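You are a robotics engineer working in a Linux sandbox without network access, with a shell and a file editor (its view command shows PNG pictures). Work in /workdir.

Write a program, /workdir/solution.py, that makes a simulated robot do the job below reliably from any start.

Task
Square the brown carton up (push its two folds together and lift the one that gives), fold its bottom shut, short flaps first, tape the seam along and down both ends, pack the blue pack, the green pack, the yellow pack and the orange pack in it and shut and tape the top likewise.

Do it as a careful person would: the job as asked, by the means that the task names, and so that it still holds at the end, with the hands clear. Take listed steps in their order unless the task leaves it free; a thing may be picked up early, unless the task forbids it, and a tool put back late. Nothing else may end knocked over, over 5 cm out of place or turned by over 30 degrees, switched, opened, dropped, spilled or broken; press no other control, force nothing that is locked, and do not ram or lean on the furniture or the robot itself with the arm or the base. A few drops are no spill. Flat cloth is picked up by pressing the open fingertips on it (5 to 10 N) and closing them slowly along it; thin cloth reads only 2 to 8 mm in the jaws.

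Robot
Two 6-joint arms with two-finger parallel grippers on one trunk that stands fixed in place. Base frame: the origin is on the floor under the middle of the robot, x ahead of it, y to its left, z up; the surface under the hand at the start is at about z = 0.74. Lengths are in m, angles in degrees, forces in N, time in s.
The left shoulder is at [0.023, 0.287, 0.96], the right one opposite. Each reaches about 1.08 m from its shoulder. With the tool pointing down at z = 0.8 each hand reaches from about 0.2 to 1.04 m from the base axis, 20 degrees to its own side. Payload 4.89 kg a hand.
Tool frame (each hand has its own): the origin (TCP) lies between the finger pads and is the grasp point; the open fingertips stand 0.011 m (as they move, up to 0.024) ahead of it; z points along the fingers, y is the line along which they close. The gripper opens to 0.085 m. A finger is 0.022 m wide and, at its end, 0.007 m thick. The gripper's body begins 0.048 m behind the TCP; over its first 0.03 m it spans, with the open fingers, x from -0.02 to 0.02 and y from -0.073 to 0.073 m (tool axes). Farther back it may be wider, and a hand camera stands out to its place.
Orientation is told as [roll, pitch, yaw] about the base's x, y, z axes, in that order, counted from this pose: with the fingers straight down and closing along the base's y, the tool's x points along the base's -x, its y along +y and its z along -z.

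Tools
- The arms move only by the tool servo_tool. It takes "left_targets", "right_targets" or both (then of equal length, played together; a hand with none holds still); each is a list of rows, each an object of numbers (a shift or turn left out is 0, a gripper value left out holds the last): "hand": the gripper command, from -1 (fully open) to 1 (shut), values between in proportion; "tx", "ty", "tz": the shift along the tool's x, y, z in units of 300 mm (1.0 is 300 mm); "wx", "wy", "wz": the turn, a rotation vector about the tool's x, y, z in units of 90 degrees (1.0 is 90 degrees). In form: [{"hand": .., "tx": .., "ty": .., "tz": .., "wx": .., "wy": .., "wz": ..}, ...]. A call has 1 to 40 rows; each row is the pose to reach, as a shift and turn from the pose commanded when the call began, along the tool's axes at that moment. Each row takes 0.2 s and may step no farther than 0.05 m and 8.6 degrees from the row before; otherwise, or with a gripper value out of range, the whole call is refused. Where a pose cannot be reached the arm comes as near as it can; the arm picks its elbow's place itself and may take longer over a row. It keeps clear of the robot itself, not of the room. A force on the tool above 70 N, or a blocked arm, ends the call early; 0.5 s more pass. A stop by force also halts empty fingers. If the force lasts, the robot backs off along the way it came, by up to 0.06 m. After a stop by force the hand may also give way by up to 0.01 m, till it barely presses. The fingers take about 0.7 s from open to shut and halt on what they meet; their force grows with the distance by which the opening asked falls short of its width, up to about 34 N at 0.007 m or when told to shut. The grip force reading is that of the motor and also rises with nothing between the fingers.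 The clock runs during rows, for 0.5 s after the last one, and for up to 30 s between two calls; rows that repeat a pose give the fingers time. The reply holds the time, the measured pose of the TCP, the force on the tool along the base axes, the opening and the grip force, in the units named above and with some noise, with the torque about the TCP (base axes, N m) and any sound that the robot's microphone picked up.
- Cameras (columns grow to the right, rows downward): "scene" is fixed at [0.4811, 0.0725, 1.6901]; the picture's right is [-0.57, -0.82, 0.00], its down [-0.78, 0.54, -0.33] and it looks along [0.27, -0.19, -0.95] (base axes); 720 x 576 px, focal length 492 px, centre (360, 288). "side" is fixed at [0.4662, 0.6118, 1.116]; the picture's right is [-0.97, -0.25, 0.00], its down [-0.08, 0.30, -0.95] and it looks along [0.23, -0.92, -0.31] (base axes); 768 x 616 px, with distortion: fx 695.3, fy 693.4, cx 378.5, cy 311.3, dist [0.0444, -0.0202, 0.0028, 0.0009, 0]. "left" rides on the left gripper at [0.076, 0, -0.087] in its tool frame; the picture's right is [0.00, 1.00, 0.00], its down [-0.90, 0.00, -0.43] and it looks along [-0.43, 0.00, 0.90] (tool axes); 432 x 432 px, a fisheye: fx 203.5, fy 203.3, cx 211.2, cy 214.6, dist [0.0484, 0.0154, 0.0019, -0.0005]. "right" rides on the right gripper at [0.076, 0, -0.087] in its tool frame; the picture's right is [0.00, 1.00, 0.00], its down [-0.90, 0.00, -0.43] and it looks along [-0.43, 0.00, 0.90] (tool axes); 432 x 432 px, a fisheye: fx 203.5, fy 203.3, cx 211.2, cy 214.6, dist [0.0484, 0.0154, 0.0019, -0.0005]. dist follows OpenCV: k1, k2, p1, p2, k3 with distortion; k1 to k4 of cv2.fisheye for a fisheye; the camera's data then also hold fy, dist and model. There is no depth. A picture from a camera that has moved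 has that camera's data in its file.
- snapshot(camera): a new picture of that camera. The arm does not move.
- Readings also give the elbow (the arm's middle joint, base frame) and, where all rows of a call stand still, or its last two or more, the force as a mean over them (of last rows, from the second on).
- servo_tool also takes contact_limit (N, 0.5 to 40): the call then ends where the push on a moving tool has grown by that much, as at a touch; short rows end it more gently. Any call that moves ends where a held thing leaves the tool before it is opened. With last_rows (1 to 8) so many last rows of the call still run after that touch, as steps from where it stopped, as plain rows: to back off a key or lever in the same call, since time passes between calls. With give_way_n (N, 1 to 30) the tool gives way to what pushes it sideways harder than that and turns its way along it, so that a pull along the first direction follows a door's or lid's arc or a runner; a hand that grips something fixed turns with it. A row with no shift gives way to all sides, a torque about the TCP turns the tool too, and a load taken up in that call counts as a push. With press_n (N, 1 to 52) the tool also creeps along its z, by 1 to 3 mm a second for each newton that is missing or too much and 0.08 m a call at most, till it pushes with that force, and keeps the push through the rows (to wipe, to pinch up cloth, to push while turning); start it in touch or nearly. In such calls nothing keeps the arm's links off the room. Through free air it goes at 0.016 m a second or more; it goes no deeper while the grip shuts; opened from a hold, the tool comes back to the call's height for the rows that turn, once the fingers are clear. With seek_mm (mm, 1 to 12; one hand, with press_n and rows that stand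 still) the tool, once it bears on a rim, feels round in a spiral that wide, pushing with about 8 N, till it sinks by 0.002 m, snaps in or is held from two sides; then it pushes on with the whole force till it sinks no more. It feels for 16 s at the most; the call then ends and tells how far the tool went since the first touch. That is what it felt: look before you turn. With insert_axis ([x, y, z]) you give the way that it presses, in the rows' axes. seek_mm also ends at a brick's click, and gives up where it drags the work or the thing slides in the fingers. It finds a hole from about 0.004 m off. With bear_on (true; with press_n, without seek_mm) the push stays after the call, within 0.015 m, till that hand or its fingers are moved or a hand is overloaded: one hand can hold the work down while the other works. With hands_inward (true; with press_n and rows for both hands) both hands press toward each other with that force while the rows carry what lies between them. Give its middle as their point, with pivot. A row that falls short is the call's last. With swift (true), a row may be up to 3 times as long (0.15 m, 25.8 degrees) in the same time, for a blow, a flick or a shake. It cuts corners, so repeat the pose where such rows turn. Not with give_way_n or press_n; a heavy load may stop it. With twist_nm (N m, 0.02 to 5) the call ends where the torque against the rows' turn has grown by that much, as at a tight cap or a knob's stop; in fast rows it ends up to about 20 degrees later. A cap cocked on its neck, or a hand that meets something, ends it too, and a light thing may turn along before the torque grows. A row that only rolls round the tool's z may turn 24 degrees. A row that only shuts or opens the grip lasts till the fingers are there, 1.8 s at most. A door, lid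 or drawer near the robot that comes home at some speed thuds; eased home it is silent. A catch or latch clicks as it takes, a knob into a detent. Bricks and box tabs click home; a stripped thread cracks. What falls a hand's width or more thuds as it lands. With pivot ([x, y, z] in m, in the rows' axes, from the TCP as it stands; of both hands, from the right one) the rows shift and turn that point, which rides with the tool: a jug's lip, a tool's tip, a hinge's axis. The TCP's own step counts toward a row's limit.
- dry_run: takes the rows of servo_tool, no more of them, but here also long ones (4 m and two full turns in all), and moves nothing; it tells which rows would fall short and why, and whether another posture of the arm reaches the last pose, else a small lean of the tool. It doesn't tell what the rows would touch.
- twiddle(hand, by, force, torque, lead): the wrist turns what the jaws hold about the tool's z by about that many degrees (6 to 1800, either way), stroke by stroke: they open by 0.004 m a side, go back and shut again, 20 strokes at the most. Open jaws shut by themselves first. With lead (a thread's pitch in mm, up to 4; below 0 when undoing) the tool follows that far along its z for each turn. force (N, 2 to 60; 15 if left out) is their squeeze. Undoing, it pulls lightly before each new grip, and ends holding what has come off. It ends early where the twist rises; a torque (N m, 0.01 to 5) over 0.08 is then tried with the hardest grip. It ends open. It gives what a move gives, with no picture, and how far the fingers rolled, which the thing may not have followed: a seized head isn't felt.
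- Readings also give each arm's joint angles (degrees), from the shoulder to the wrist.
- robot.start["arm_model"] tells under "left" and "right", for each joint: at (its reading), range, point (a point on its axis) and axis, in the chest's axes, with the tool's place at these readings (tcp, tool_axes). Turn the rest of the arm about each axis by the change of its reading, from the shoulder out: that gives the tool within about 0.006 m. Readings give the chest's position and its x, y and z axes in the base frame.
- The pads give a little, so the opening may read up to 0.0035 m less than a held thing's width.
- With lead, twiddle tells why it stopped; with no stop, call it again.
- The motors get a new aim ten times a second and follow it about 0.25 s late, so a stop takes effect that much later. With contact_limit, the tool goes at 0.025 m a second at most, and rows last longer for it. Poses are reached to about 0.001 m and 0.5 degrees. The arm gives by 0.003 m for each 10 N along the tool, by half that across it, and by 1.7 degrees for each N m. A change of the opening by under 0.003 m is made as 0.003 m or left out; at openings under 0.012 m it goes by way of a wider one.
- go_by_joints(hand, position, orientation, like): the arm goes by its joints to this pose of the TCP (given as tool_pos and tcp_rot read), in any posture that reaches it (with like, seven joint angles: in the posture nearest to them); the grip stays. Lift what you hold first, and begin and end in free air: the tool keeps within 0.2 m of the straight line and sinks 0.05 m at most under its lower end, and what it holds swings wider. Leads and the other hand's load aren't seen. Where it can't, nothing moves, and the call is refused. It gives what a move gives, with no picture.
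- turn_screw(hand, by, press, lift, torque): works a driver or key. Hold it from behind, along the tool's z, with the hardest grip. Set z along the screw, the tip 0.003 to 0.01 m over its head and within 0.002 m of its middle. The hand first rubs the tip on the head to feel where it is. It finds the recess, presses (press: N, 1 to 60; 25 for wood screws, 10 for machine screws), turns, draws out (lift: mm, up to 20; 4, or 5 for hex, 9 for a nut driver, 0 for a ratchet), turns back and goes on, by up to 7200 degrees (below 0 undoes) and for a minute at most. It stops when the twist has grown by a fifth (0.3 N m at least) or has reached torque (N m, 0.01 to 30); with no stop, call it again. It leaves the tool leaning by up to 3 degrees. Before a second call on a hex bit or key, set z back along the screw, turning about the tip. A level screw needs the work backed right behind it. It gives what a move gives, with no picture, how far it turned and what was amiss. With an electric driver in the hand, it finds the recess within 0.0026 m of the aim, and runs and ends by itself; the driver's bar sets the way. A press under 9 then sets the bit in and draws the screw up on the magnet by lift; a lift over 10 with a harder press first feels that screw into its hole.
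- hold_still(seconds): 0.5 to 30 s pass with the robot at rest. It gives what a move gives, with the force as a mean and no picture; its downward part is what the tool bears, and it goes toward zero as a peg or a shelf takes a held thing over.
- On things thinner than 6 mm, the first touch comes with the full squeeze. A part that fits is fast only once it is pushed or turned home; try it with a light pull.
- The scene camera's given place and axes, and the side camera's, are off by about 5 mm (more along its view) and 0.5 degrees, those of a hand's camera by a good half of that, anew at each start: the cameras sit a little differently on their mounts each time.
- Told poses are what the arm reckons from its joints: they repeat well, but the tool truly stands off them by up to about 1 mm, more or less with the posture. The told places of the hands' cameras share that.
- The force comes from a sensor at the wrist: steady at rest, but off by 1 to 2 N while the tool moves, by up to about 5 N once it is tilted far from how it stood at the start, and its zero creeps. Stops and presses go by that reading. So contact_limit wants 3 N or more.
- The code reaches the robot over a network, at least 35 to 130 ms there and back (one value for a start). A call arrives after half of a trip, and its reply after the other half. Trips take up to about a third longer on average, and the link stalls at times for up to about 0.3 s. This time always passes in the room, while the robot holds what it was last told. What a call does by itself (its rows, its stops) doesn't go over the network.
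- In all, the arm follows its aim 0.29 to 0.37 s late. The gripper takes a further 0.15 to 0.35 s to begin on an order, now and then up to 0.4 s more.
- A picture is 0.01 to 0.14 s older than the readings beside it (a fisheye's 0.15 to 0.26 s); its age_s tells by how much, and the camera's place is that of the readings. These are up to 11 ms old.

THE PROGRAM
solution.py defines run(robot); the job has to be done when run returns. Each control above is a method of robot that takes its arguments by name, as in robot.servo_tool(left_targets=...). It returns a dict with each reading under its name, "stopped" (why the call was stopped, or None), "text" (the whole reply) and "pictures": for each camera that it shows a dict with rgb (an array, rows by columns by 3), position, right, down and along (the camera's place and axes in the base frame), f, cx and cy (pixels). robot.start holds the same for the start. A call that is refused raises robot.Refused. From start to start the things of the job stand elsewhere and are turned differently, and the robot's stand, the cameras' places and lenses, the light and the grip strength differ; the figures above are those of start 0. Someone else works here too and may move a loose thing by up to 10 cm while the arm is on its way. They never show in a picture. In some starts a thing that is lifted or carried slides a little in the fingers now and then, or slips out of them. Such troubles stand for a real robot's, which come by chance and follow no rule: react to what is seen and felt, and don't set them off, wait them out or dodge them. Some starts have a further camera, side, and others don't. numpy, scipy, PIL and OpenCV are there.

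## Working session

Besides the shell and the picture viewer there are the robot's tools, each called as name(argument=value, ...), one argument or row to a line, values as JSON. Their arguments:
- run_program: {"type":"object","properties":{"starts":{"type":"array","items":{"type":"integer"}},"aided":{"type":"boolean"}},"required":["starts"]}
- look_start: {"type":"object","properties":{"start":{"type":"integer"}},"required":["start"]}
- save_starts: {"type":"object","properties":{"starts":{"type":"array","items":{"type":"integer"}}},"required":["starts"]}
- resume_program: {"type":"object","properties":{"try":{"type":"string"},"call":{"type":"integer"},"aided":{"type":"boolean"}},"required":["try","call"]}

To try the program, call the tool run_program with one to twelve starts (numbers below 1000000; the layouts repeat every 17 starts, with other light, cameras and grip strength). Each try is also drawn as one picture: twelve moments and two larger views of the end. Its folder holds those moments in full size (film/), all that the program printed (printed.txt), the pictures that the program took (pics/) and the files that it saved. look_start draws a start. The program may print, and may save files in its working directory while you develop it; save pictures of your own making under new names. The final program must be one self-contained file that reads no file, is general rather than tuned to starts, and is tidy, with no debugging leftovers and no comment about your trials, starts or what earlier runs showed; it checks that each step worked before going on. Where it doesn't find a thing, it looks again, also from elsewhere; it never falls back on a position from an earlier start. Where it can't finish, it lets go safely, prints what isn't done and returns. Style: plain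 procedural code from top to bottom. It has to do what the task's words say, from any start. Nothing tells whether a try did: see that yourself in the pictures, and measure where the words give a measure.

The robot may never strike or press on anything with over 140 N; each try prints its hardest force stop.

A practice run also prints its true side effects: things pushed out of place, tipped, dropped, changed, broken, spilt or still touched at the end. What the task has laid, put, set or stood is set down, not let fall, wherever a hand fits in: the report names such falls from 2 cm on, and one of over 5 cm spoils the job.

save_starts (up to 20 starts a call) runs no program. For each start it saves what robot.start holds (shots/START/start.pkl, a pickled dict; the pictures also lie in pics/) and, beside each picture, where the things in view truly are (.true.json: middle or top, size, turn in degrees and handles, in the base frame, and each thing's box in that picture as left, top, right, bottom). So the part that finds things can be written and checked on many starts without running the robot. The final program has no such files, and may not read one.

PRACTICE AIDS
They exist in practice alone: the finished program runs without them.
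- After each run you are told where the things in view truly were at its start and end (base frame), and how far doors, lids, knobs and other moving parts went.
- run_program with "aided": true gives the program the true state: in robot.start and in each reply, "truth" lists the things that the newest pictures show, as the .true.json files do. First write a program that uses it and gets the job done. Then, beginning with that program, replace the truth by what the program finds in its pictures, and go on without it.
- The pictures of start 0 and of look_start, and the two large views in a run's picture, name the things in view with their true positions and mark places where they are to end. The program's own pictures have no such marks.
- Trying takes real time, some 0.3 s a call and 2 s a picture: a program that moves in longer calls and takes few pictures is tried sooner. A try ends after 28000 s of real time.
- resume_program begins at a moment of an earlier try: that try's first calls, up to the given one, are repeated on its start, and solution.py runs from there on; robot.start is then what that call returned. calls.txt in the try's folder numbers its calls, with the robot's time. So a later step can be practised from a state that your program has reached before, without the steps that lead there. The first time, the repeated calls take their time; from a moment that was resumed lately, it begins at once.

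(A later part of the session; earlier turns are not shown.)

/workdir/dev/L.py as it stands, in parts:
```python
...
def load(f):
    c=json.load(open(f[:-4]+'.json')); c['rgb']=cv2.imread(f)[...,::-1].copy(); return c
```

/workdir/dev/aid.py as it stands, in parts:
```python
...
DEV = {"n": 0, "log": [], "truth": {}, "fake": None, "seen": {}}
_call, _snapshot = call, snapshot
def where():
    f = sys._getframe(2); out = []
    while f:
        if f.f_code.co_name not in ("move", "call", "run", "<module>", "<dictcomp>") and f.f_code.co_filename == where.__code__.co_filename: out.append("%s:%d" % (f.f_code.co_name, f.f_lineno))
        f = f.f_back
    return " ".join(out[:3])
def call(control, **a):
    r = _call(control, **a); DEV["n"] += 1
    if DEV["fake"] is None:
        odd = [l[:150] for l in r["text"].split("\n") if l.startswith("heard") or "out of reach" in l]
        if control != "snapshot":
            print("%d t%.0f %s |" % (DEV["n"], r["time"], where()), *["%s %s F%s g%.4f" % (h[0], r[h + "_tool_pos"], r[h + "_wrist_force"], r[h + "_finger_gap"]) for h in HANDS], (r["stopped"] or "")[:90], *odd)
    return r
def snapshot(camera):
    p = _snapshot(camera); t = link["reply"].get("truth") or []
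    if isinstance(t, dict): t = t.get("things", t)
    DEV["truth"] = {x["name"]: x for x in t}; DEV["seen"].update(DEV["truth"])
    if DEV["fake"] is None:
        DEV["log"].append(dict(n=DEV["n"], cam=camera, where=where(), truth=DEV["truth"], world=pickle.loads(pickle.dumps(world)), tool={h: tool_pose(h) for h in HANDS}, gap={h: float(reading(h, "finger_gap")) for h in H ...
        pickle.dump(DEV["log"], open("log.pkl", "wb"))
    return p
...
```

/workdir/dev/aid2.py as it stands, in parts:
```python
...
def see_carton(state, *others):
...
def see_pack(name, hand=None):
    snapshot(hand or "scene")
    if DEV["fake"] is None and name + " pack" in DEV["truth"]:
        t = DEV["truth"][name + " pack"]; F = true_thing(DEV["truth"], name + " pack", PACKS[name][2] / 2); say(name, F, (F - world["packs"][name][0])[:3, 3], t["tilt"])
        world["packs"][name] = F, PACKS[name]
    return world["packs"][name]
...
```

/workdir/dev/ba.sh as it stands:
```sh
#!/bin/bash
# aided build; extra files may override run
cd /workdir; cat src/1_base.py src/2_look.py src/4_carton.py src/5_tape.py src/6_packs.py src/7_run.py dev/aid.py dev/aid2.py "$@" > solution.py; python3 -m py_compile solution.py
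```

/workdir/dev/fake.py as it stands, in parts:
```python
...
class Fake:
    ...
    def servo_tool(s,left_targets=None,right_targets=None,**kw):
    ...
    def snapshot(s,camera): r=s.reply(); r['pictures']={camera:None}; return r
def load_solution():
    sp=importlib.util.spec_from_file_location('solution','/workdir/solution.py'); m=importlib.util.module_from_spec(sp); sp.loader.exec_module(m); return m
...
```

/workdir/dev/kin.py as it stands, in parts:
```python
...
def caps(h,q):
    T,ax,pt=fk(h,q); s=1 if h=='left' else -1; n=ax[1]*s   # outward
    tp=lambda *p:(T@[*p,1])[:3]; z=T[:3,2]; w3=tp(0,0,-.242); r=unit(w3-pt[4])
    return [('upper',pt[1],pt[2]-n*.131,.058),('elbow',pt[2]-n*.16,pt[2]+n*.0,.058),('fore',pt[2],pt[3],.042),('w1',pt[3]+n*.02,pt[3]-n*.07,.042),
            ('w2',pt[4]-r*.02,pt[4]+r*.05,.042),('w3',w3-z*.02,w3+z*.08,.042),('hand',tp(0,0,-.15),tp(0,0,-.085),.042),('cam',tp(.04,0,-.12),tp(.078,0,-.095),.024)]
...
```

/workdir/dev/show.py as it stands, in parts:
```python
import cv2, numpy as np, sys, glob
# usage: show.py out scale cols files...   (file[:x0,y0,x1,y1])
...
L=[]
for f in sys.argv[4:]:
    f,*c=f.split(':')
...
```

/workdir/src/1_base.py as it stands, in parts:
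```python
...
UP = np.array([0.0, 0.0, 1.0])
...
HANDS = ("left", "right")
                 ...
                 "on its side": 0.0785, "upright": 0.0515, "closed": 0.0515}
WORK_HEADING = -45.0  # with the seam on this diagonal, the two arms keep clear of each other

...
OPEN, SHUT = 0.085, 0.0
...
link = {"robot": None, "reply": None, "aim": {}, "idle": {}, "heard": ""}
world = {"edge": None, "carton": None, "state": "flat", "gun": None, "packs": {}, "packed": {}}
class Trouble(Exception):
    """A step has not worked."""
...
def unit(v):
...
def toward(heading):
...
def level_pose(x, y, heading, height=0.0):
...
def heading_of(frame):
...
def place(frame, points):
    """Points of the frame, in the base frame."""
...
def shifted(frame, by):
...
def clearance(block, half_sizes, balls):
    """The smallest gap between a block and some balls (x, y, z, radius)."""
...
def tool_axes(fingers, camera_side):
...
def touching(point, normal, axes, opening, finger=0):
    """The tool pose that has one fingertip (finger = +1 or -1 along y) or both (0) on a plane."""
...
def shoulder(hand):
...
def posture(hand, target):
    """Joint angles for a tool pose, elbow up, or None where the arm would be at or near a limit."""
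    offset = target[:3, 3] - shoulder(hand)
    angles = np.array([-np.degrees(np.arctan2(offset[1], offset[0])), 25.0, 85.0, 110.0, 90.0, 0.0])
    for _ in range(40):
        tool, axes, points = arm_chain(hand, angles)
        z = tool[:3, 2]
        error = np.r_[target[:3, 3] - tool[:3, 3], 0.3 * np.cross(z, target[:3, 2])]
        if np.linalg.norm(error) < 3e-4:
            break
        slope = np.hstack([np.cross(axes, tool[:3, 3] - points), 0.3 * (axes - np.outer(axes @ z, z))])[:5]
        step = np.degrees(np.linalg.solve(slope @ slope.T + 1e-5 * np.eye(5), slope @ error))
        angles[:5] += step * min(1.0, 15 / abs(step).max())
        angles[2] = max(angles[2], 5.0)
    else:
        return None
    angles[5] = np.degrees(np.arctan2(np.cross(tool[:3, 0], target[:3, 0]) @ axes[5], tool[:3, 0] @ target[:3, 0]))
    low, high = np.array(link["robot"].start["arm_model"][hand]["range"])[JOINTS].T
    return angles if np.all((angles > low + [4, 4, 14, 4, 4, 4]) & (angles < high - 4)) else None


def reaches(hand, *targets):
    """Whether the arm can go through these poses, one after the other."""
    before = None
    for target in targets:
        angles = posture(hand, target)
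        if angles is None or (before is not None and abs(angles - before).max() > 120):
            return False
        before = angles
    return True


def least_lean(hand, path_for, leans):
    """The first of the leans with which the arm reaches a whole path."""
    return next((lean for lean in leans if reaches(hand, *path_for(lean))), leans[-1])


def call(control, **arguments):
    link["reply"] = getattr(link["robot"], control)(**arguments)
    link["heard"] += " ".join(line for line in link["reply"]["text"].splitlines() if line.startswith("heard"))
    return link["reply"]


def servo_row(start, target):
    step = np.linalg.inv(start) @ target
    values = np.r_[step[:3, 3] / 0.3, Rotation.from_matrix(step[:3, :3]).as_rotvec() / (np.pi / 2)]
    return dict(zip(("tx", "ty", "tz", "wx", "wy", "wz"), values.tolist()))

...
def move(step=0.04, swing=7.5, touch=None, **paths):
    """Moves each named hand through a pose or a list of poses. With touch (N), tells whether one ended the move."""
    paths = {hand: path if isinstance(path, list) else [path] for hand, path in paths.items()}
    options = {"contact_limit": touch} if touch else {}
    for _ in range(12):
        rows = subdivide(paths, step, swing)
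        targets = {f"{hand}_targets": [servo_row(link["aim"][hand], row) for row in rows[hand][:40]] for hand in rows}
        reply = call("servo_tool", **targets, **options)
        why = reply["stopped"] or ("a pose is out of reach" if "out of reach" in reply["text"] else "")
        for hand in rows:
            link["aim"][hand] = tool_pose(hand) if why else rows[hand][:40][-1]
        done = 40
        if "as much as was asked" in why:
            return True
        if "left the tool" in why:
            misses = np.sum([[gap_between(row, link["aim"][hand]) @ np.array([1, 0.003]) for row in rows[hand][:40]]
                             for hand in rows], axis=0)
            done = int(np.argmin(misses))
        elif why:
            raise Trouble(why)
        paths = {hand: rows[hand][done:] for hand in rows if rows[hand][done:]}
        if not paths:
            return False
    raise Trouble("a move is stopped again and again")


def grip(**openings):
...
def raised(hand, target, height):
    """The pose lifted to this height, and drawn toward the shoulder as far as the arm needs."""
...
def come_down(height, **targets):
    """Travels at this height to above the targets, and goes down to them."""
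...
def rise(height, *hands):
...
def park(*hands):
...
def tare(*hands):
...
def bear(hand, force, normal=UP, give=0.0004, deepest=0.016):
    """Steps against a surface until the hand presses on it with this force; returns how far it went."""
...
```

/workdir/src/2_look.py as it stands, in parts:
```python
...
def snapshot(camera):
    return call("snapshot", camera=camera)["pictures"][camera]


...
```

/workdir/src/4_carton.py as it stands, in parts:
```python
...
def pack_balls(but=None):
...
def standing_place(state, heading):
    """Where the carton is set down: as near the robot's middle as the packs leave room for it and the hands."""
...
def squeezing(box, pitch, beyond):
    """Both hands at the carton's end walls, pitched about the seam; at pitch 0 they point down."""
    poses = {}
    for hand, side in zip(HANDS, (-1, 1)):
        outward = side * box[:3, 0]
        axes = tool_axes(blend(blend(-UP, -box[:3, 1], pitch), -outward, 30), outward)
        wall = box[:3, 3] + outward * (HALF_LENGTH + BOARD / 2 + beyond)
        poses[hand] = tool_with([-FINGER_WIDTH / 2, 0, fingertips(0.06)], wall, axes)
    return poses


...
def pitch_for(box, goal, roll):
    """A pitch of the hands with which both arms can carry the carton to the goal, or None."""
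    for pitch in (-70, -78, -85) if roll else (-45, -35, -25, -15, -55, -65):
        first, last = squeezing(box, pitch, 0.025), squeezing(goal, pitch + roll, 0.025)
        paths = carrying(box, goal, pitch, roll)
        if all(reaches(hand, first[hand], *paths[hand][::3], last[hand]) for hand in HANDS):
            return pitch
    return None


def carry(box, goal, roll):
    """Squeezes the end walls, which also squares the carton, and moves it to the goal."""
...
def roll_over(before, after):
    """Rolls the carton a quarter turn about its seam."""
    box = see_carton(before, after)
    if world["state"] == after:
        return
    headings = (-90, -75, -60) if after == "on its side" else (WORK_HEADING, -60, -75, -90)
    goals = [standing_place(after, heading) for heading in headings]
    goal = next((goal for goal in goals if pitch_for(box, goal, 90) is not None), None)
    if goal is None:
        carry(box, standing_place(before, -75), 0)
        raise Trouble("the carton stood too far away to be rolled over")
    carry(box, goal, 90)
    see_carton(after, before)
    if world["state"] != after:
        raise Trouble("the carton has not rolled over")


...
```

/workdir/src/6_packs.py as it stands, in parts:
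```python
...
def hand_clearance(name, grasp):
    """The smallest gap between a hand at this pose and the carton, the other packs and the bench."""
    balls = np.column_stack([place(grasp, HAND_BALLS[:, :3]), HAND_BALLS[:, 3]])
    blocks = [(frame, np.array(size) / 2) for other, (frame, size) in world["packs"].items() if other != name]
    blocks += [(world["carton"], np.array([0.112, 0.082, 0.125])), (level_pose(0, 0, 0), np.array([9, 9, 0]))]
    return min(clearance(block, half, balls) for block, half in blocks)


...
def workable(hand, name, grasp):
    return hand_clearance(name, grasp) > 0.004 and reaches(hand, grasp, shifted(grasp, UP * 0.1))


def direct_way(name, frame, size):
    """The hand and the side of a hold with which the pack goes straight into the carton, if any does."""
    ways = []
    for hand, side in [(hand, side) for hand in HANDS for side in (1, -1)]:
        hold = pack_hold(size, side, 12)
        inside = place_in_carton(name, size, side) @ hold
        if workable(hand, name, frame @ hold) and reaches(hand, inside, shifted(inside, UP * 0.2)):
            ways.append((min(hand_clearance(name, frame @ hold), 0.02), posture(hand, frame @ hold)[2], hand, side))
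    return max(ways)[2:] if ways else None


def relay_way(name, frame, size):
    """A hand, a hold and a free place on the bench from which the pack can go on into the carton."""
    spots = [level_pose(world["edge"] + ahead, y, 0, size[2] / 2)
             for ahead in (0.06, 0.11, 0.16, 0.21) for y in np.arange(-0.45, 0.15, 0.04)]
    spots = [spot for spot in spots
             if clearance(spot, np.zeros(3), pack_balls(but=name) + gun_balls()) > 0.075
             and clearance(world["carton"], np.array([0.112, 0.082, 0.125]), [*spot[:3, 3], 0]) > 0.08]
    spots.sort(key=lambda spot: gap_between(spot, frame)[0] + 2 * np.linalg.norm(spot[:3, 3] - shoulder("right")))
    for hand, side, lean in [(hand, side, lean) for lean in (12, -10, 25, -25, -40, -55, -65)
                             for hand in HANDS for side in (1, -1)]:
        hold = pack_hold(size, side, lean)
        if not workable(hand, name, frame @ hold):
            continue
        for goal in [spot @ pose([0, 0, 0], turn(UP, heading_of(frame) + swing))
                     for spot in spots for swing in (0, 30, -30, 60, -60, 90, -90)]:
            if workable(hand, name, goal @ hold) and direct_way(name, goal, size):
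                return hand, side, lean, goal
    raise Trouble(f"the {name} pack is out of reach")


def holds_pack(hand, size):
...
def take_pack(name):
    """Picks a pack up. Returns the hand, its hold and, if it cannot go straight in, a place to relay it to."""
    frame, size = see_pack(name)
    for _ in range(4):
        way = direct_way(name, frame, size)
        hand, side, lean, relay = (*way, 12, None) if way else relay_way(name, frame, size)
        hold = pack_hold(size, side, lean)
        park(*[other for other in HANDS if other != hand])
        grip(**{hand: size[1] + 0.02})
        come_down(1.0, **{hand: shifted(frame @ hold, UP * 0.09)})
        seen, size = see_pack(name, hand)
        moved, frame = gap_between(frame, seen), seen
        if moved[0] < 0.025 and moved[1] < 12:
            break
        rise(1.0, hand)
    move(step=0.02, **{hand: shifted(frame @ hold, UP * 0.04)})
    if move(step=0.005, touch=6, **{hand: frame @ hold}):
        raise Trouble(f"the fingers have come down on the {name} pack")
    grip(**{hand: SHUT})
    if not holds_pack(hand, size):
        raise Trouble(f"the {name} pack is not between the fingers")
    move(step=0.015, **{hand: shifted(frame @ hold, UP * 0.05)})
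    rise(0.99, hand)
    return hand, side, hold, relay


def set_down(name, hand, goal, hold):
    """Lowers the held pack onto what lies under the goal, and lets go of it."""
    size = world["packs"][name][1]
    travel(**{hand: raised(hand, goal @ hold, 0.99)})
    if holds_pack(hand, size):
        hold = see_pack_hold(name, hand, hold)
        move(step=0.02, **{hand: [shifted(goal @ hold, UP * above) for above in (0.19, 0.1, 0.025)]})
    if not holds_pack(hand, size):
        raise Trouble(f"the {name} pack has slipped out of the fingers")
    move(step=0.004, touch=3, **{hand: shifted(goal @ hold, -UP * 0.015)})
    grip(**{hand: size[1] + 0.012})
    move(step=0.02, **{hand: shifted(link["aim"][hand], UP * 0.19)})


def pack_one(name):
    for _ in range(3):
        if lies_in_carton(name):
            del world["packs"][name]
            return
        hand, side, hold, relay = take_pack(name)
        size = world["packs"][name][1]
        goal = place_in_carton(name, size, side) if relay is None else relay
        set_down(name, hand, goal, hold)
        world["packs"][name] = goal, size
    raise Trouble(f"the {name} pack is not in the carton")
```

```bash
cd /workdir/src; python3 - <<'E'
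s=open('4_carton.py').read()
s=s.replace("else (-45, -35, -25, -15, -55, -65)","else (-35, -25, -45, -15, -55)")
i=s.index('    headings = (-90, -75, -60)'); j=s.index('    carry(box, goal, 90)')
s=s[:i]+'''    if abs(heading_of(box) + 90) > 18 or box[0, 3] > 0.85:
        carry(box, standing_place(before, -85), 0)
        box = see_carton(before)
    headings = (-90, -80, -70) if after == "on its side" else (WORK_HEADING, -60, -75, -90)
    goals = [standing_place(after, heading) for heading in headings]
    goal = next((goal for goal in goals if pitch_for(box, goal, 90) is not None), goals[-1])
'''+s[j:]
open('4_carton.py','w').write(s)
s=open('6_packs.py').read()
s=s.replace('''    return hand_clearance(name, grasp) > 0.004 and reaches(hand, grasp, shifted(grasp, UP * 0.1))
''','''    """Whether the hand can get to this pose on the bench, and away from it, past the carton."""
    hover = shifted(grasp, UP * 0.09)
    if hand_clearance(name, grasp) < 0.004 or not reaches(hand, grasp, hover):
        return False
    way = np.linspace(hover[:3, 3], raised(hand, hover, 0.99)[:3, 3], 5)
    return clearance(world["carton"], OPEN_CARTON, np.column_stack([way, np.full(5, 0.05)])) > 0
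''')
s=s.replace('np.array([0.112, 0.082, 0.125])','OPEN_CARTON')
s=s.replace('''    move(step=0.015, **{hand: shifted(frame @ hold, UP * 0.05)})''','''    move(step=0.015, **{hand: shifted(frame @ hold, UP * 0.08)})''')
s=s.replace('''        move(step=0.02, **{hand: [shifted(goal @ hold, UP * above) for above in (0.19, 0.1, 0.025)]})''','''        move(step=0.02, **{hand: [shifted(goal @ hold, UP * above) for above in (clear, 0.025)]})''')
s=s.replace('def set_down(name, hand, goal, hold):\n    """Lowers the held pack onto what lies under the goal, and lets go of it."""','def set_down(name, hand, goal, hold, clear):\n    """Lowers the held pack, upright over the last stretch (clear), onto what lies under the goal, and lets go."""')
s=s.replace('''    move(step=0.02, **{hand: shifted(link["aim"][hand], UP * 0.19)})''','''    move(step=0.02, **{hand: shifted(goal @ hold, UP * clear)})
    rise(0.99, hand)''')
s=s.replace("set_down(name, hand, goal, hold)\n        world","set_down(name, hand, goal, hold, 0.19 if relay is None else 0.09)\n        world")
open('6_packs.py','w').write(s)
s=open('1_base.py').read()
s=s.replace('WORK_HEADING =','OPEN_CARTON = np.array([0.112, 0.082, 0.125])  # half sizes, with the flaps standing\nWORK_HEADING =')
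open('1_base.py','w').write(s)
E
cd ..; dev/ba.sh; cat > dev/all.sh <<'E'
cd /workdir/dev; (python3 fake2.py 0 1 2 3 4 5 6 7 8 > /tmp/a.txt &  python3 fake2.py 9 10 11 12 13 14 15 16 > /tmp/b.txt; wait); cat /tmp/a.txt /tmp/b.txt | sed 's/0\.\([0-9]\)/.\1/g'
E
bash dev/all.sh
```

```text
0 t=491 n=213 slide(.68 -.29 -90) c-78/90(.71 -.15 -45) c-35/0(.71 -.19 -85) c-70/90(.71 -.25 -90) c-78/90(.71 -.20 -45) bR gR yR oR
1 t=568 n=245 slide(.75 -.26 -90) c-78/90(.77 -.15 -60) c-35/0(.77 -.16 -45) c-35/0(.77 -.14 -85) c-70/90(.77 -.20 -90) c-78/90(.77 -.19 -60) c-35/0(.77 -.19 -45) bR gR yL>(.70 .03 161) yR oR
2 t=502 n=214 slide(.68 -.20 -90) c-78/90(.71 -.11 -45) c-35/0(.71 -.10 -85) c-70/90(.71 -.15 -90) c-78/90(.71 -.14 -45) bL gL yL oR
3 t=533 n=229 c-78/90(.74 -.10 -60) c-35/0(.74 -.10 -45) c-35/0(.74 -.10 -85) c-70/90(.74 -.11 -90) c-85/90(.74 -.10 -45) bL gL yL oL>(.67 .11 86) oR
4 t=658 n=278 slide(.75 -.21 -90) c-85/90(.78 -.10 -60) c-35/0(.78 -.10 -45) c-35/0(.78 -.10 -85) c-70/90(.78 -.15 -90) c-78/90(.78 -.11 -60) c-35/0(.78 -.13 -45) bR gL>(.70 .07 -31) gR yL>(.70 -.29 -68) yR oL>(.70 .07 13) oR
5 t=500 n=214 slide(.70 -.22 -90) c-85/90(.73 -.10 -45) c-35/0(.73 -.14 -85) c-70/90(.73 -.19 -90) c-85/90(.73 -.13 -45) bL gL yL oR
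6 t=532 n=229 slide(.71 -.27 -90) c-85/90(.74 -.12 -45) c-35/0(.74 -.19 -85) c-70/90(.74 -.27 -90) c-85/90(.74 -.16 -45) bR gR yL>(.81 .03 163) yR oR
7 t=453 n=194 slide(.78 -.26 -90) c-78/90(.81 -.17 -75) c-35/0(.81 -.13 -45) c-35/0(.81 -.16 -85) c-78/90(.81 -.22 -90) c-85/90(.81 -.20 -60) c-35/0(.81 -.17 -45) bR gL>(.76 .07 45) gR yL>(.76 .07 -76) yR FAIL Trouble('the orange pack is out of reach') [('run', 897), ('pack_one', 867), ('w', 25), ('take_pack', 826), ('relay_way', 814)]
8 t=495 n=213 slide(.68 -.18 -90) c-85/90(.71 -.10 -45) c-35/0(.71 -.10 -85) c-70/90(.71 -.14 -90) c-78/90(.71 -.10 -45) bL gL yL oL
      ['look_at:349', 'see_carton:958'] ['ARMS -.061 w3 cam']
      ['grip:263', 'fold_short_flaps:582'] ['ARMS -.061 w3 cam']
      ['fold_short_flaps:583', 'fold_flaps:614'] ['ARMS -.053 w3 cam']
9 t=542 n=231 slide(.65 -.23 -90) c-78/90(.71 -.14 -45) c-35/0(.71 -.15 -85) c-70/90(.71 -.20 -90) c-78/90(.71 -.18 -45) bR gL yR oL>(.57 -.29 98) oR
10 t=565 n=244 slide(.75 -.38 -80) c-78/90(.81 -.28 -75) c-25/0(.81 -.30 -45) c-25/0(.81 -.28 -85) c-85/90(.81 -.35 -80) c-78/90(.81 -.31 -75) c-25/0(.81 -.31 -45) bL>(.76 .11 -9) bR gR yR oR
11 t=494 n=213 slide(.68 -.32 -90) c-78/90(.71 -.20 -45) c-35/0(.71 -.22 -85) c-70/90(.71 -.27 -90) c-78/90(.71 -.24 -45) bR gR yR oR
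12 t=497 n=213 slide(.68 -.35 -90) c-78/90(.71 -.23 -45) c-35/0(.71 -.24 -85) c-70/90(.71 -.29 -90) c-78/90(.71 -.27 -45) bR gR yR oR
13 t=493 n=213 slide(.68 -.19 -90) c-85/90(.71 -.10 -45) c-35/0(.71 -.10 -85) c-70/90(.71 -.13 -90) c-78/90(.71 -.12 -45) bL gL yL oL
      ['look_at:349', 'see_carton:958'] ['ARMS -.061 w3 cam']
      ['grip:263', 'fold_short_flaps:582'] ['ARMS -.061 w3 cam']
      ['fold_short_flaps:583', 'fold_flaps:614'] ['ARMS -.053 w3 cam']
14 t=497 n=213 slide(.69 -.17 -90) c-85/90(.71 -.10 -45) c-35/0(.71 -.10 -85) c-70/90(.71 -.11 -90) c-78/90(.71 -.10 -45) bL gL yL oL
      ['look_at:349', 'see_carton:958'] ['ARMS -.061 w3 cam']
      ['grip:263', 'fold_short_flaps:582'] ['ARMS -.061 w3 cam']
      ['fold_short_flaps:583', 'fold_flaps:614'] ['ARMS -.054 w3 cam']
15 t=526 n=229 slide(.68 -.30 -90) c-85/90(.73 -.20 -45) c-35/0(.73 -.18 -85) c-70/90(.73 -.25 -90) c-78/90(.73 -.24 -45) bR gR yR oL>(.66 -.01 162) oR
16 t=547 n=237 slide(.72 -.23 -90) c-78/90(.74 -.10 -60) c-35/0(.74 -.10 -45) c-35/0(.74 -.10 -85) c-70/90(.74 -.17 -90) c-85/90(.74 -.15 -45) bR gR yL>(.67 -.33 -12) yR oR
```

```bash
cd /workdir/src; python3 - <<'E'
s=open('6_packs.py').read()
s=s.replace("for lean in (12, -10, 25, -25, -40, -55, -65)\n                             for hand","for lean in (12, -10, 25, -25) for hand")
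s=s.replace('''    raise Trouble(f"the {name} pack is out of reach")

''','''    return None


def draw_nearer(name, frame, size):
    """Slides a pack that neither hand can take toward the robot and away from the carton, under a fingertip."""
    hand = "left" if frame[1, 3] > world["carton"][1, 3] else "right"
    outward = unit((frame[:3, 3] - shoulder(hand)) * [1, 1, 0])

    def merit(slide):
        balls = [[*(frame[:3, 3] + slide * share), 0.045] for share in (0.3, 0.6, 1.0)]
        return (min(clearance(world["carton"], OPEN_CARTON, balls), 0.05) - 0.3 * slide @ outward
                + min(clearance(shifted(frame, slide), np.array(size) / 2, pack_balls(but=name)), 0.02)
                - max(0, world["edge"] + 0.05 - frame[0, 3] - slide[0]))

    slide = max((toward(heading) * 0.1 for heading in range(90, 271, 15)), key=merit)

    def on_top(lean):
        axes = tool_axes(outward * lean - UP, outward if lean > 0.9 else -outward)
        return [touching(place(frame, [0, 0, size[2] / 2 + above]), UP, axes, SHUT) for above in (0.015, 0.0)]

    above, on = on_top(least_lean(hand, on_top, (0.3, 0.5, 0.7, 0.9)))
    grip(**{hand: SHUT})
    come_down(0.99, **{hand: above})
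    tare(hand)
    move(step=0.004, **{hand: on})
    bear(hand, 5)
    move(step=0.01, **{hand: shifted(link["aim"][hand], slide)})
    rise(0.99, hand)
    park(hand)
    world["packs"][name] = shifted(frame, slide), size

''')
s=s.replace("outward if lean > 0.9 else -outward","-outward")
s=s.replace('''    for _ in range(4):
        way = direct_way(name, frame, size)
        hand, side, lean, relay = (*way, 12, None) if way else relay_way(name, frame, size)
        hold''','''    for _ in range(5):
        way = direct_way(name, frame, size) or relay_way(name, frame, size)
        if way is None:
            draw_nearer(name, frame, size)
            frame, size = see_pack(name)
            continue
        hand, side, lean, relay = way
        hold''')
s=s.replace('''        rise(1.0, hand)
    move(step=0.02''','''        rise(1.0, hand)
    else:
        raise Trouble(f"the {name} pack cannot be reached")
    move(step=0.02''')
s=s.replace("return max(ways)[2:] if ways else None","return (*max(ways)[2:], 12, None) if ways else None")
s=s.replace('''        world["packs"][name] = goal, size
''','''        park(hand)
        world["packs"][name] = goal, size
''')
s=s.replace('''        park(*[other for other in HANDS if other != hand])
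''','')
s=s.replace('''def pack_one(name):
''','''def pack_one(name):
    park(*HANDS)
''')
s=s.replace('''        rise(1.0, hand)
    else''','''        rise(1.0, hand)
        park(hand)
    else''')
open('6_packs.py','w').write(s)
E
cd ..; dev/ba.sh; cd dev; python3 fake2.py 7 & python3 fake2.py 8 4; wait; cd ..
```

```text
7 t=678 n=285 slide(0.78 -0.26 -90) c-78/90(0.81 -0.17 -75) c-35/0(0.81 -0.13 -45) c-35/0(0.81 -0.16 -85) c-78/90(0.81 -0.22 -90) c-85/90(0.81 -0.20 -60) c-35/0(0.81 -0.17 -45) bR gL>(0.76 0.07 45) gR yL>(0.76 0.07 -76) yR oL>(0.76 0.07 -66) oR
8 t=522 n=217 slide(0.68 -0.18 -90) c-85/90(0.71 -0.10 -45) c-35/0(0.71 -0.10 -85) c-70/90(0.71 -0.14 -90) c-78/90(0.71 -0.10 -45) bL gL yL oL
4 t=668 n=279 slide(0.75 -0.21 -90) c-85/90(0.78 -0.10 -60) c-35/0(0.78 -0.10 -45) c-35/0(0.78 -0.10 -85) c-70/90(0.78 -0.15 -90) c-78/90(0.78 -0.11 -60) c-35/0(0.78 -0.13 -45) bR gL>(0.70 0.07 -31) gR yL>(0.70 -0.29 -68) yR oL>(0.70 0.07 13) oR
```

run_program(
  starts=[0],
  aided=true,
)

```text
start 0: the program crashed; ended at 6 s after 4 calls; force stops 0; side effects: none; picture: runs/023_start0/film.png
truly, at the start (base frame, m): brown carton middle [0.782, -0.224, 0.742], turned -101.0 degrees; blue pack middle [0.623, 0.027, 0.757], turned -38.0 degrees; brown carton inside top [0.741, -0.217, 0.818], turned -101.0 degrees; green pack middle [0.771, -0.018, 0.755], turned 150.0 degrees; yellow pack middle [0.85, 0.106, 0.753], turned -177.0 degrees; orange pack middle [0.859, 0.014, 0.754], turned 99.0 degrees; brown carton back bottom flap middle [0.67, -0.356, 0.751], turned to 0.0 degrees (shut 90.0, open 0.0); brown carton right bottom flap middle [0.668, -0.386, 0.744], turned to -0.0 degrees (shut 90.0, open 0.0); brown carton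 back wall middle [0.755, -0.372, 0.751], turned to 178.0 degrees (shut 90.0, open 0.0); brown carton front bottom flap middle [0.698, -0.208, 0.742], turned to 0.0 degrees (shut 90.0, open 0.0); brown carton left bottom flap middle [0.707, -0.179, 0.748], turned to 0.0 degrees (shut 90.0, open 0.0); brown carton left wall middle [0.788, -0.195, 0.748], turned to 2.0 degrees (shut 90.0, open 0.0); brown carton back top flap middle [0.839, -0.388, 0.751], turned to 0.0 degrees (shut 90.0, open 0.0); red tape gun middle [0.768, -0.574, 0.769], turned 5.0 degrees; brown carton front top flap middle [0.867, -0.24, 0.742], turned to 0.0 degrees (shut 90.0, open 0.0); brown carton left top flap middle [0.869, -0.21, 0.748], turned to 0.0 degrees (shut 90.0, open 0.0)
truly, at the end (base frame, m): brown carton middle [0.782, -0.224, 0.742], turned -101.0 degrees; blue pack middle [0.623, 0.027, 0.757], turned -38.0 degrees; brown carton inside top [0.741, -0.217, 0.818], turned -101.0 degrees; green pack middle [0.771, -0.018, 0.755], turned 150.0 degrees; yellow pack middle [0.85, 0.106, 0.753], turned -177.0 degrees; orange pack middle [0.859, 0.014, 0.754], turned 99.0 degrees
truly, parts that move: brown carton back bottom flap turns from 90 (shut) to 0 (open) degrees: 0 at the start, 0 to 0 on the way, 0 at the end; brown carton right bottom flap turns from 90 (shut) to 0 (open) degrees: -0 at the start, -0 to -0 on the way, -0 at the end; brown carton back wall turns from 90 (shut) to 0 (open) degrees: 178 at the start, 178 to 178 on the way, 178 at the end; brown carton front bottom flap turns from 90 (shut) to 0 (open) degrees: 0 at the start, 0 to 0 on the way, 0 at the end; brown carton left bottom flap turns from 90 (shut) to 0 (open) degrees: 0 at the start, 0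 to 0 on the way, 0 at the end; brown carton left wall turns from 90 (shut) to 0 (open) degrees: 2 at the start, 2 to 2 on the way, 2 at the end; brown carton back top flap turns from 90 (shut) to 0 (open) degrees: 0 at the start, 0 to 0 on the way, 0 at the end; brown carton front top flap turns from 90 (shut) to 0 (open) degrees: 0 at the start, 0 to 0 on the way, 0 at the end
1 t1 rise:298 hands_away:916 | l [0.5946, 0.1317, 1.0639] F[0.6, -0.9, -0.9] g0.0851 r [0.5383, -0.3471, 0.9734] F[0.0, -0.1, 0.0] g0.0851 
2 t3 rise:298 hands_away:916 | l [0.5946, 0.1316, 1.0644] F[0.7, -0.2, -1.3] g0.0851 r [0.538, -0.3475, 1.0601] F[0.2, -0.1, -0.3] g0.0851 
3 t6 travel:286 park:306 hands_away:917 | l [0.3998, 0.45, 1.0996] F[0.1, -0.6, -0.5] g0.0851 r [0.3999, -0.4991, 1.1] F[0.3, -0.3, 0.2] g0.0851 
Traceback (most recent call last):
  File "solution.py", line 933, in run
    step(*arguments)
    ~~~~^^^^^^^^^^^^
  File "solution.py", line 985, in survey
    snapshot("scene"); T = DEV["seen"]
    ~~~~~~~~^^^^^^^^^
  File "solution.py", line 958, in snapshot
    DEV["log"].append(dict(n=DEV["n"], cam=camera, where=where(), truth=DEV["truth"], world=pickle.loads(pickle.dumps(world)), tool={h: tool_pose(h) for h in HANDS}, gap={h: float(reading(h, "finger_gap")) for h in HANDS}))
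                                                                                                                                        ~~~~~~~~~^^^
  File "solution.py", line 148, in tool_pose
    rotation = Rotation.from_euler("xyz", reading(hand, "tcp_rot"), degrees=True).as_matrix()
                                          ~~~~~~~^^^^^^^^^^^^^^^^^
  File "solution.py", line 144, in reading
    return np.asarray(link["reply"][f"{hand}_{name}"], float)
                      ~~~~~~~~~~~~~^^^^^^^^^^^^^^^^^^
KeyError: 'left_tcp_rot'
```

```bash
cd /workdir; python3 - <<'E'
s=open('src/2_look.py').read()
s=s.replace('call("snapshot", camera=camera)["pictures"][camera]','link["robot"].snapshot(camera=camera)["pictures"][camera]')
open('src/2_look.py','w').write(s)
s=open('src/1_base.py').read()
s=s.replace('''def call(control, **arguments):
    link["reply"] = getattr(link["robot"], control)(**arguments)''','''def servo(**arguments):
    link["reply"] = link["robot"].servo_tool(**arguments)''').replace('call("servo_tool", ','servo(')
open('src/1_base.py','w').write(s)
s=open('dev/aid.py').read()
s=s.replace('_call, _snapshot = call, snapshot','_servo = servo').replace('def call(control, **a):\n    r = _call(control, **a)','def servo(**a):\n    r = _servo(**a)').replace('if control != "snapshot":','if True:').replace('"call", "run"','"servo", "run"')
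s=s.replace('p = _snapshot(camera); t = link["reply"].get("truth") or []','r = link["robot"].snapshot(camera=camera); p = r["pictures"][camera]; DEV["n"] += 1; t = r.get("truth") or []')
s=s.replace('''    if DEV["fake"] is None:
        odd''','''    if DEV["fake"] is None:
        odd''').replace('print("%d t%.0f','print(file=LOG, flush=True, *["%d t%.0f').replace('''% (DEV["n"], r["time"], where()), *[''','''% (DEV["n"], r["time"], where())], *[''').replace('''for h in HANDS], (r["stopped"] or "")[:90], *odd)''','''for h in HANDS], *[(r["stopped"] or "")[:90]], *odd)''')
s=s.replace('_servo = servo','''_servo = servo
LOG = open("moves.txt", "w"); _print = print
def print(*a, file=None, **k):
    _print(*a, file=LOG, flush=True)
    if file is None: _print(*a)''')
open('dev/aid.py','w').write(s)
s=open('dev/fake.py').read().replace("'call',","'servo',"); open('dev/fake.py','w').write(s)
E
dev/ba.sh; grep -n "file=LOG" dev/aid.py
```

```text
8:    _print(*a, file=LOG, flush=True)
21:            print(file=LOG, flush=True, *["%d t%.0f %s |" % (DEV["n"], r["time"], where())], *["%s %s F%s g%.4f" % (h[0], r[h + "_tool_pos"], r[h + "_wrist_force"], r[h + "_finger_gap"]) for h in HANDS], *[(r["stopped"] or "")[:90]], *odd)
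```

run_program(
  starts=[0],
  aided=true,
)

```text
start 0: the program crashed; ended at 98 s after 54 calls; force stops 0; side effects: none; picture: runs/024_start0/film.png
truly, at the start (base frame, m): brown carton middle [0.782, -0.224, 0.742], turned -101.0 degrees; blue pack middle [0.623, 0.027, 0.757], turned -38.0 degrees; brown carton inside top [0.741, -0.217, 0.818], turned -101.0 degrees; green pack middle [0.771, -0.018, 0.755], turned 150.0 degrees; yellow pack middle [0.85, 0.106, 0.753], turned -177.0 degrees; orange pack middle [0.859, 0.014, 0.754], turned 99.0 degrees; brown carton back bottom flap middle [0.67, -0.356, 0.751], turned to 0.0 degrees (shut 90.0, open 0.0); brown carton right bottom flap middle [0.668, -0.386, 0.744], turned to -0.0 degrees (shut 90.0, open 0.0); brown carton back wall middle [0.755, -0.372, 0.751], turned to 178.0 degrees (shut 90.0, open 0.0); brown carton front bottom flap middle [0.698, -0.208, 0.742], turned to 0.0 degrees (shut 90.0, open 0.0); brown carton left bottom flap middle [0.707, -0.179, 0.748], turned to 0.0 degrees (shut 90.0, open 0.0); brown carton left wall middle [0.788, -0.195, 0.748], turned to 2.0 degrees (shut 90.0, open 0.0); brown carton back top flap middle [0.839, -0.388, 0.751], turned to 0.0 degrees (shut 90.0, open 0.0); red tape gun middle [0.768, -0.574, 0.769], turned 5.0 degrees; brown carton front top flap middle [0.867, -0.24, 0.742], turned to 0.0 degrees (shut 90.0, open 0.0); brown carton left top flap middle [0.869, -0.21, 0.748], turned to 0.0 degrees (shut 90.0, open 0.0)
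truly, at the end (base frame, m): brown carton middle [0.684, -0.264, 0.742], turned -91.0 degrees; blue pack middle [0.623, 0.027, 0.757], turned -38.0 degrees; brown carton inside top [0.642, -0.264, 0.818], turned -91.0 degrees; green pack middle [0.771, -0.018, 0.755], turned 150.0 degrees; yellow pack middle [0.85, 0.106, 0.753], turned -177.0 degrees; orange pack middle [0.859, 0.014, 0.754], turned 99.0 degrees; brown carton right wall middle [0.682, -0.395, 0.814], turned to 71.4 degrees (shut 90.0, open 0.0); brown carton left wall middle [0.685, -0.181, 0.815], turned to 71.4 degrees (shut 90.0, open 0.0); brown carton left bottom flap middle [0.603, -0.18, 0.815], turned to 0.3 degrees (shut 90.0, open 0.0); brown carton right bottom flap middle [0.599, -0.393, 0.814], turned to 0.0 degrees (shut 90.0, open 0.0); brown carton right top flap middle [0.764, -0.396, 0.814], turned to -0.0 degrees (shut 90.0, open 0.0); brown carton left top flap middle [0.768, -0.183, 0.815], turned to 0.0 degrees (shut 90.0, open 0.0); brown carton back wall middle [0.683, -0.312, 0.888], turned to 108.6 degrees (shut 90.0, open 0.0); brown carton back bottom flap middle [0.597, -0.31, 0.888], turned to 0.0 degrees (shut 90.0, open 0.0); brown carton back top flap middle [0.77, -0.313, 0.888], turned to 0.0 degrees (shut 90.0, open 0.0); brown carton front bottom flap middle [0.598, -0.263, 0.742], turned to 0.1 degrees (shut 90.0, open 0.0)
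truly, parts that move: brown carton back bottom flap turns from 90 (shut) to 0 (open) degrees: 0 at the start, 0 to 0 on the way, 0 at the end; brown carton right bottom flap turns from 90 (shut) to 0 (open) degrees: -0 at the start, -0 to -0 on the way, 0 at the end; brown carton back wall turns from 90 (shut) to 0 (open) degrees: 178 at the start, 89.6 to 178 on the way, 108.6 at the end; brown carton front bottom flap turns from 90 (shut) to 0 (open) degrees: 0 at the start, 0 to 0.1 on the way, 0.1 at the end; brown carton left bottom flap turns from 90 (shut) to 0 (open) degrees: 0 at the start, 0 to 0.3 on the way, 0.3 at the end; brown carton left wall turns from 90 (shut) to 0 (open) degrees: 2 at the start, 2 to 90.4 on the way, 71.4 at the end; brown carton back top flap turns from 90 (shut) to 0 (open) degrees: 0 at the start, 0 to 0 on the way, 0 at the end; brown carton front top flap turns from 90 (shut) to 0 (open) degrees: 0 at the start, 0 to 0.1 on the way, 0.1 at the end
   >> gun [ 0.768 -0.574  0.769] 5.0 0.544
   >> carton flat [ 0.7677 -0.2976  0.74  ] -101.0 err [0. 0. 0.] 0.0 {}
   >> carton flat [ 0.6984 -0.29    0.74  ] -92.0 err [0.0184 0.     0.    ] -2.0 {}
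   >> carton flat [ 0.6847 -0.289   0.74  ] -91.0 err [0.0047 0.001  0.    ] -1.0 {}
   >> carton tube [ 0.6835 -0.2897  0.8144] -90.4 err [-0.0014 -0.0107 -0.0041] 0.6 {'right wall': 71.4}
   >> carton tube [ 0.6835 -0.2897  0.8144] -90.4 err [ 0.      0.     -0.0041] 0.0 {'right wall': 71.4}
Traceback (most recent call last):
  File "solution.py", line 933, in run
    step(*arguments)
    ~~~~^^^^^^^^^^^^
  File "solution.py", line 544, in roll_over
    carry(box, goal, 90)
    ~~~~~^^^^^^^^^^^^^^^
  File "solution.py", line 520, in carry
    move(step=0.025, **squeezing(box, pitch, 0.022))
    ~~~~^^^^^^^^^^^^^^^^^^^^^^^^^^^^^^^^^^^^^^^^^^^^
  File "solution.py", line 255, in move
    raise Trouble(why)
<run_path>.Trouble: stopped in row 8 (left hand): the arm was blocked (forearm on something outside); the commanded pose is now the measured one
```

```bash
cd /workdir; cut -c1-220 runs/024_start0/moves.txt | sed -n '7,60p' | sed 's/0\.\([0-9]\)/.\1/g; s/ g\.[0-9]*//g; s/, /,/g' | grep -v "grip:\|rise:\|travel:\|>>" | cut -c1-190
```

```text
12 t22 come_down:294 slide_flat:407 square_up:466 | l [.7656,-.1605,.7903] F[-.2,-1.6,-.5] r [.7275,-.3842,.7904] F[.6,.2,-.5] 
13 t23 slide_flat:409 square_up:466 | l [.766,-.1605,.778] F[-.7,-1.8,.2] r [.728,-.3844,.7784] F[.4,.3,.3] 
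14 t24 bear:328 slide_flat:410 square_up:466 | l [.7657,-.1603,.7762] F[-.6,-1.6,.5] r [.7279,-.3845,.7785] F[.4,.1,.4] 
15 t25 bear:328 slide_flat:410 square_up:466 | l [.7657,-.1603,.7748] F[-.4,-1.9,2.1] r [.7279,-.3845,.7785] F[.5,.1,.0] 
16 t26 bear:328 slide_flat:410 square_up:466 | l [.7657,-.1603,.7747] F[-.5,-1.5,3.9] r [.7279,-.3844,.7785] F[.4,.3,.1] 
17 t27 bear:328 slide_flat:410 square_up:466 | l [.7657,-.1603,.7746] F[-.7,-1.6,5.7] r [.7278,-.3844,.7785] F[.4,.1,-.2] 
18 t28 bear:328 slide_flat:410 square_up:466 | l [.7657,-.1603,.7746] F[-.3,-1.8,5.3] r [.7278,-.3844,.7782] F[-.5,.3,5.6] 
19 t32 slide_flat:412 square_up:466 | l [.6538,-.1526,.7746] F[2.7,-.9,4.9] r [.6576,-.3813,.7784] F[3.4,-.2,5.4] 
26 t42 come_down:294 slide_flat:407 square_up:466 | l [.6769,-.1516,.79] F[-.5,-1.4,-.6] r [.6714,-.382,.7909] F[.2,.4,-.1] 
27 t44 slide_flat:409 square_up:466 | l [.6771,-.1516,.7778] F[-.2,-2.3,-.7] r [.6715,-.3821,.7787] F[.4,.5,.3] 
28 t45 bear:328 slide_flat:410 square_up:466 | l [.677,-.1515,.7755] F[-.8,-2.0,.0] r [.6714,-.3821,.7787] F[.5,.4,.3] 
29 t46 bear:328 slide_flat:410 square_up:466 | l [.6771,-.1516,.775] F[-.8,-1.7,3.0] r [.6714,-.3821,.7788] F[.4,.4,.5] 
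30 t46 bear:328 slide_flat:410 square_up:466 | l [.677,-.1516,.7749] F[-1.3,-1.2,4.9] r [.6714,-.3821,.7788] F[.5,.3,.3] 
31 t48 bear:328 slide_flat:410 square_up:466 | l [.677,-.1516,.7749] F[-.9,-1.6,4.7] r [.6713,-.3821,.7784] F[-.3,.5,5.7] 
32 t50 slide_flat:412 square_up:466 | l [.6553,-.152,.7746] F[1.8,-.8,4.3] r [.6575,-.3825,.7784] F[2.9,-.1,3.8] 
39 t62 come_down:294 push_folds:441 square_up:470 | l [.6807,-.0863,.7953] F[-.4,-.9,-.4] r [.6819,-.4918,.7931] F[.3,-.4,.4] 
40 t64 push_folds:443 square_up:470 | l [.6811,-.0856,.7655] F[.4,-.7,-.9] r [.682,-.492,.762] F[.1,-.1,.0] 
41 t66 push_folds:446 square_up:470 | l [.6821,-.0939,.7655] F[-1.7,25.1,3.0] r [.6827,-.4752,.7624] F[-.1,-27.1,-.3] 
42 t72 push_folds:450 square_up:470 | l [.6803,-.1513,.7672] F[-.1,6.0,-1.7] r [.684,-.3895,.9106] F[2.4,-3.1,4.6] 
43 t74 push_folds:452 square_up:470 | l [.683,.0668,.9881] F[-.2,-1.8,-1.6] r [.6841,-.3886,.91] F[2.2,.0,2.6] 
44 t80 push_folds:453 square_up:470 | l [.6829,.0661,.988] F[-.4,-1.9,-1.6] r [.6844,-.3782,.9114] F[1.6,1.4,.3] 
45 t82 push_folds:455 square_up:470 | l [.683,.0662,.988] F[-.3,-2.0,-1.6] r [.6842,-.3781,.942] F[1.7,1.7,-.5] 
54 t98 carry:520 roll_over:544 | l [.6699,-.136,.8685] F[-1.5,-3.5,.7] r [.6713,-.4429,.855] F[3.5,.0,-.8] stopped in row 8 (left hand): the arm was blocked (forearm on something outside)
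```

View /workdir/runs/024_start0/film.png

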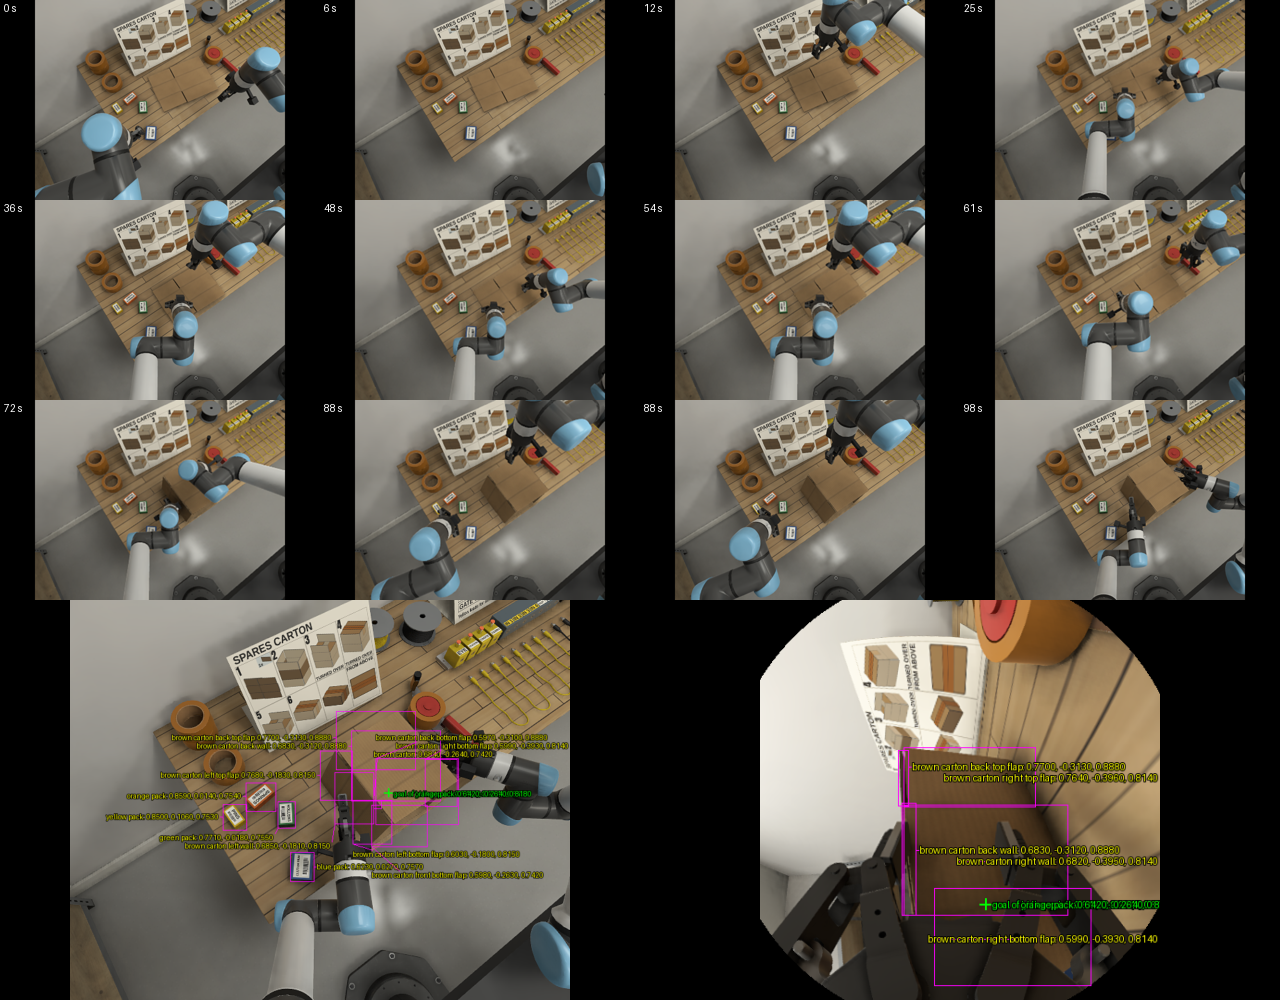

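```bash
cd /workdir; grep -h "over\]" runs/009_start3/printed.txt runs/00[5-8]*/printed.txt | head -4; tail -2 runs/024_start0/calls.txt | cut -c1-300; cd dev; python3 - <<'E'
from fake import *
m=load_solution(); f=Fake(pickle.load(open('/workdir/shots/0/start.pkl','rb'))); m.link.update(robot=f,reply=f.start)
box=m.level_pose(.6835,-.2897,-90.4,.0785)
for h in('left','right'):
  for p in(-78,-70,-60):
    T=m.squeezing(box,p,.022)[h]; q=m.posture(h,m.shifted(T,UP*.035)); C=caps(h,q)
    print(h,p,np.round(q),*[(n,np.round(a,2).tolist(),np.round(b,2).tolist()) for n,a,b,r in C[2:5]])
E
cd ..; python3 dev/show.py dev/v.png 1 2 'runs/024_start0/film/*11*' 'shots/0/pics/000_side.png'; ls runs/024_start0/film
```

```text
[over] t=21.8  r p=[0.7185, -0.1201, 0.8628] F=[-2.1, -24.2, 59.4] M=[-0.81, 0.64, 0.21] gap=0.0519
53 95.0 s servo_tool
54 98.1 s servo_tool
left -78 [ 34.  64.  88. 232.  93. -83.] ('fore', [0.37, 0.2, 1.15], [0.53, 0.1, 0.8]) ('w1', [0.54, 0.11, 0.8], [0.49, 0.04, 0.8]) ('w2', [0.45, -0.01, 0.78], [0.46, -0.01, 0.85])
left -70 [ 34.  60.  91. 223.  91. -79.] ('fore', [0.36, 0.21, 1.17], [0.52, 0.1, 0.83]) ('w1', [0.53, 0.12, 0.83], [0.48, 0.05, 0.83]) ('w2', [0.45, 0.0, 0.81], [0.47, -0.01, 0.88])
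left -60 [ 33.  55.  93. 212.  89. -75.] ('fore', [0.35, 0.23, 1.2], [0.53, 0.11, 0.87]) ('w1', [0.54, 0.13, 0.87], [0.49, 0.05, 0.87]) ('w2', [0.45, 0.01, 0.86], [0.48, -0.01, 0.92])
right -78 [ -37.   55.  122.  243.   25. -107.] ('fore', [0.34, -0.63, 1.2], [0.36, -0.63, 0.81]) ('w1', [0.34, -0.65, 0.81], [0.4, -0.58, 0.81]) ('w2', [0.42, -0.53, 0.79], [0.45, -0.55, 0.85])
right -70 [ -36.   48.  126.  226.   28. -115.] ('fore', [0.32, -0.6, 1.24], [0.35, -0.62, 0.85]) ('w1', [0.34, -0.64, 0.85], [0.39, -0.57, 0.85]) ('w2', [0.41, -0.51, 0.84], [0.45, -0.54, 0.89])
right -60 [ -35.   40.  128.  206.   33. -121.] ('fore', [0.29, -0.57, 1.29], [0.35, -0.62, 0.9]) ('w1', [0.34, -0.63, 0.9], [0.39, -0.56, 0.9]) ('w2', [0.41, -0.5, 0.89], [0.46, -0.54, 0.93])
00_0s.png
01_6s.png
02_12s.png
03_25s.png
04_36s.png
05_48s.png
06_54s.png
07_61s.png
08_72s.png
09_88s.png
10_88s.png
11_98s.png
```

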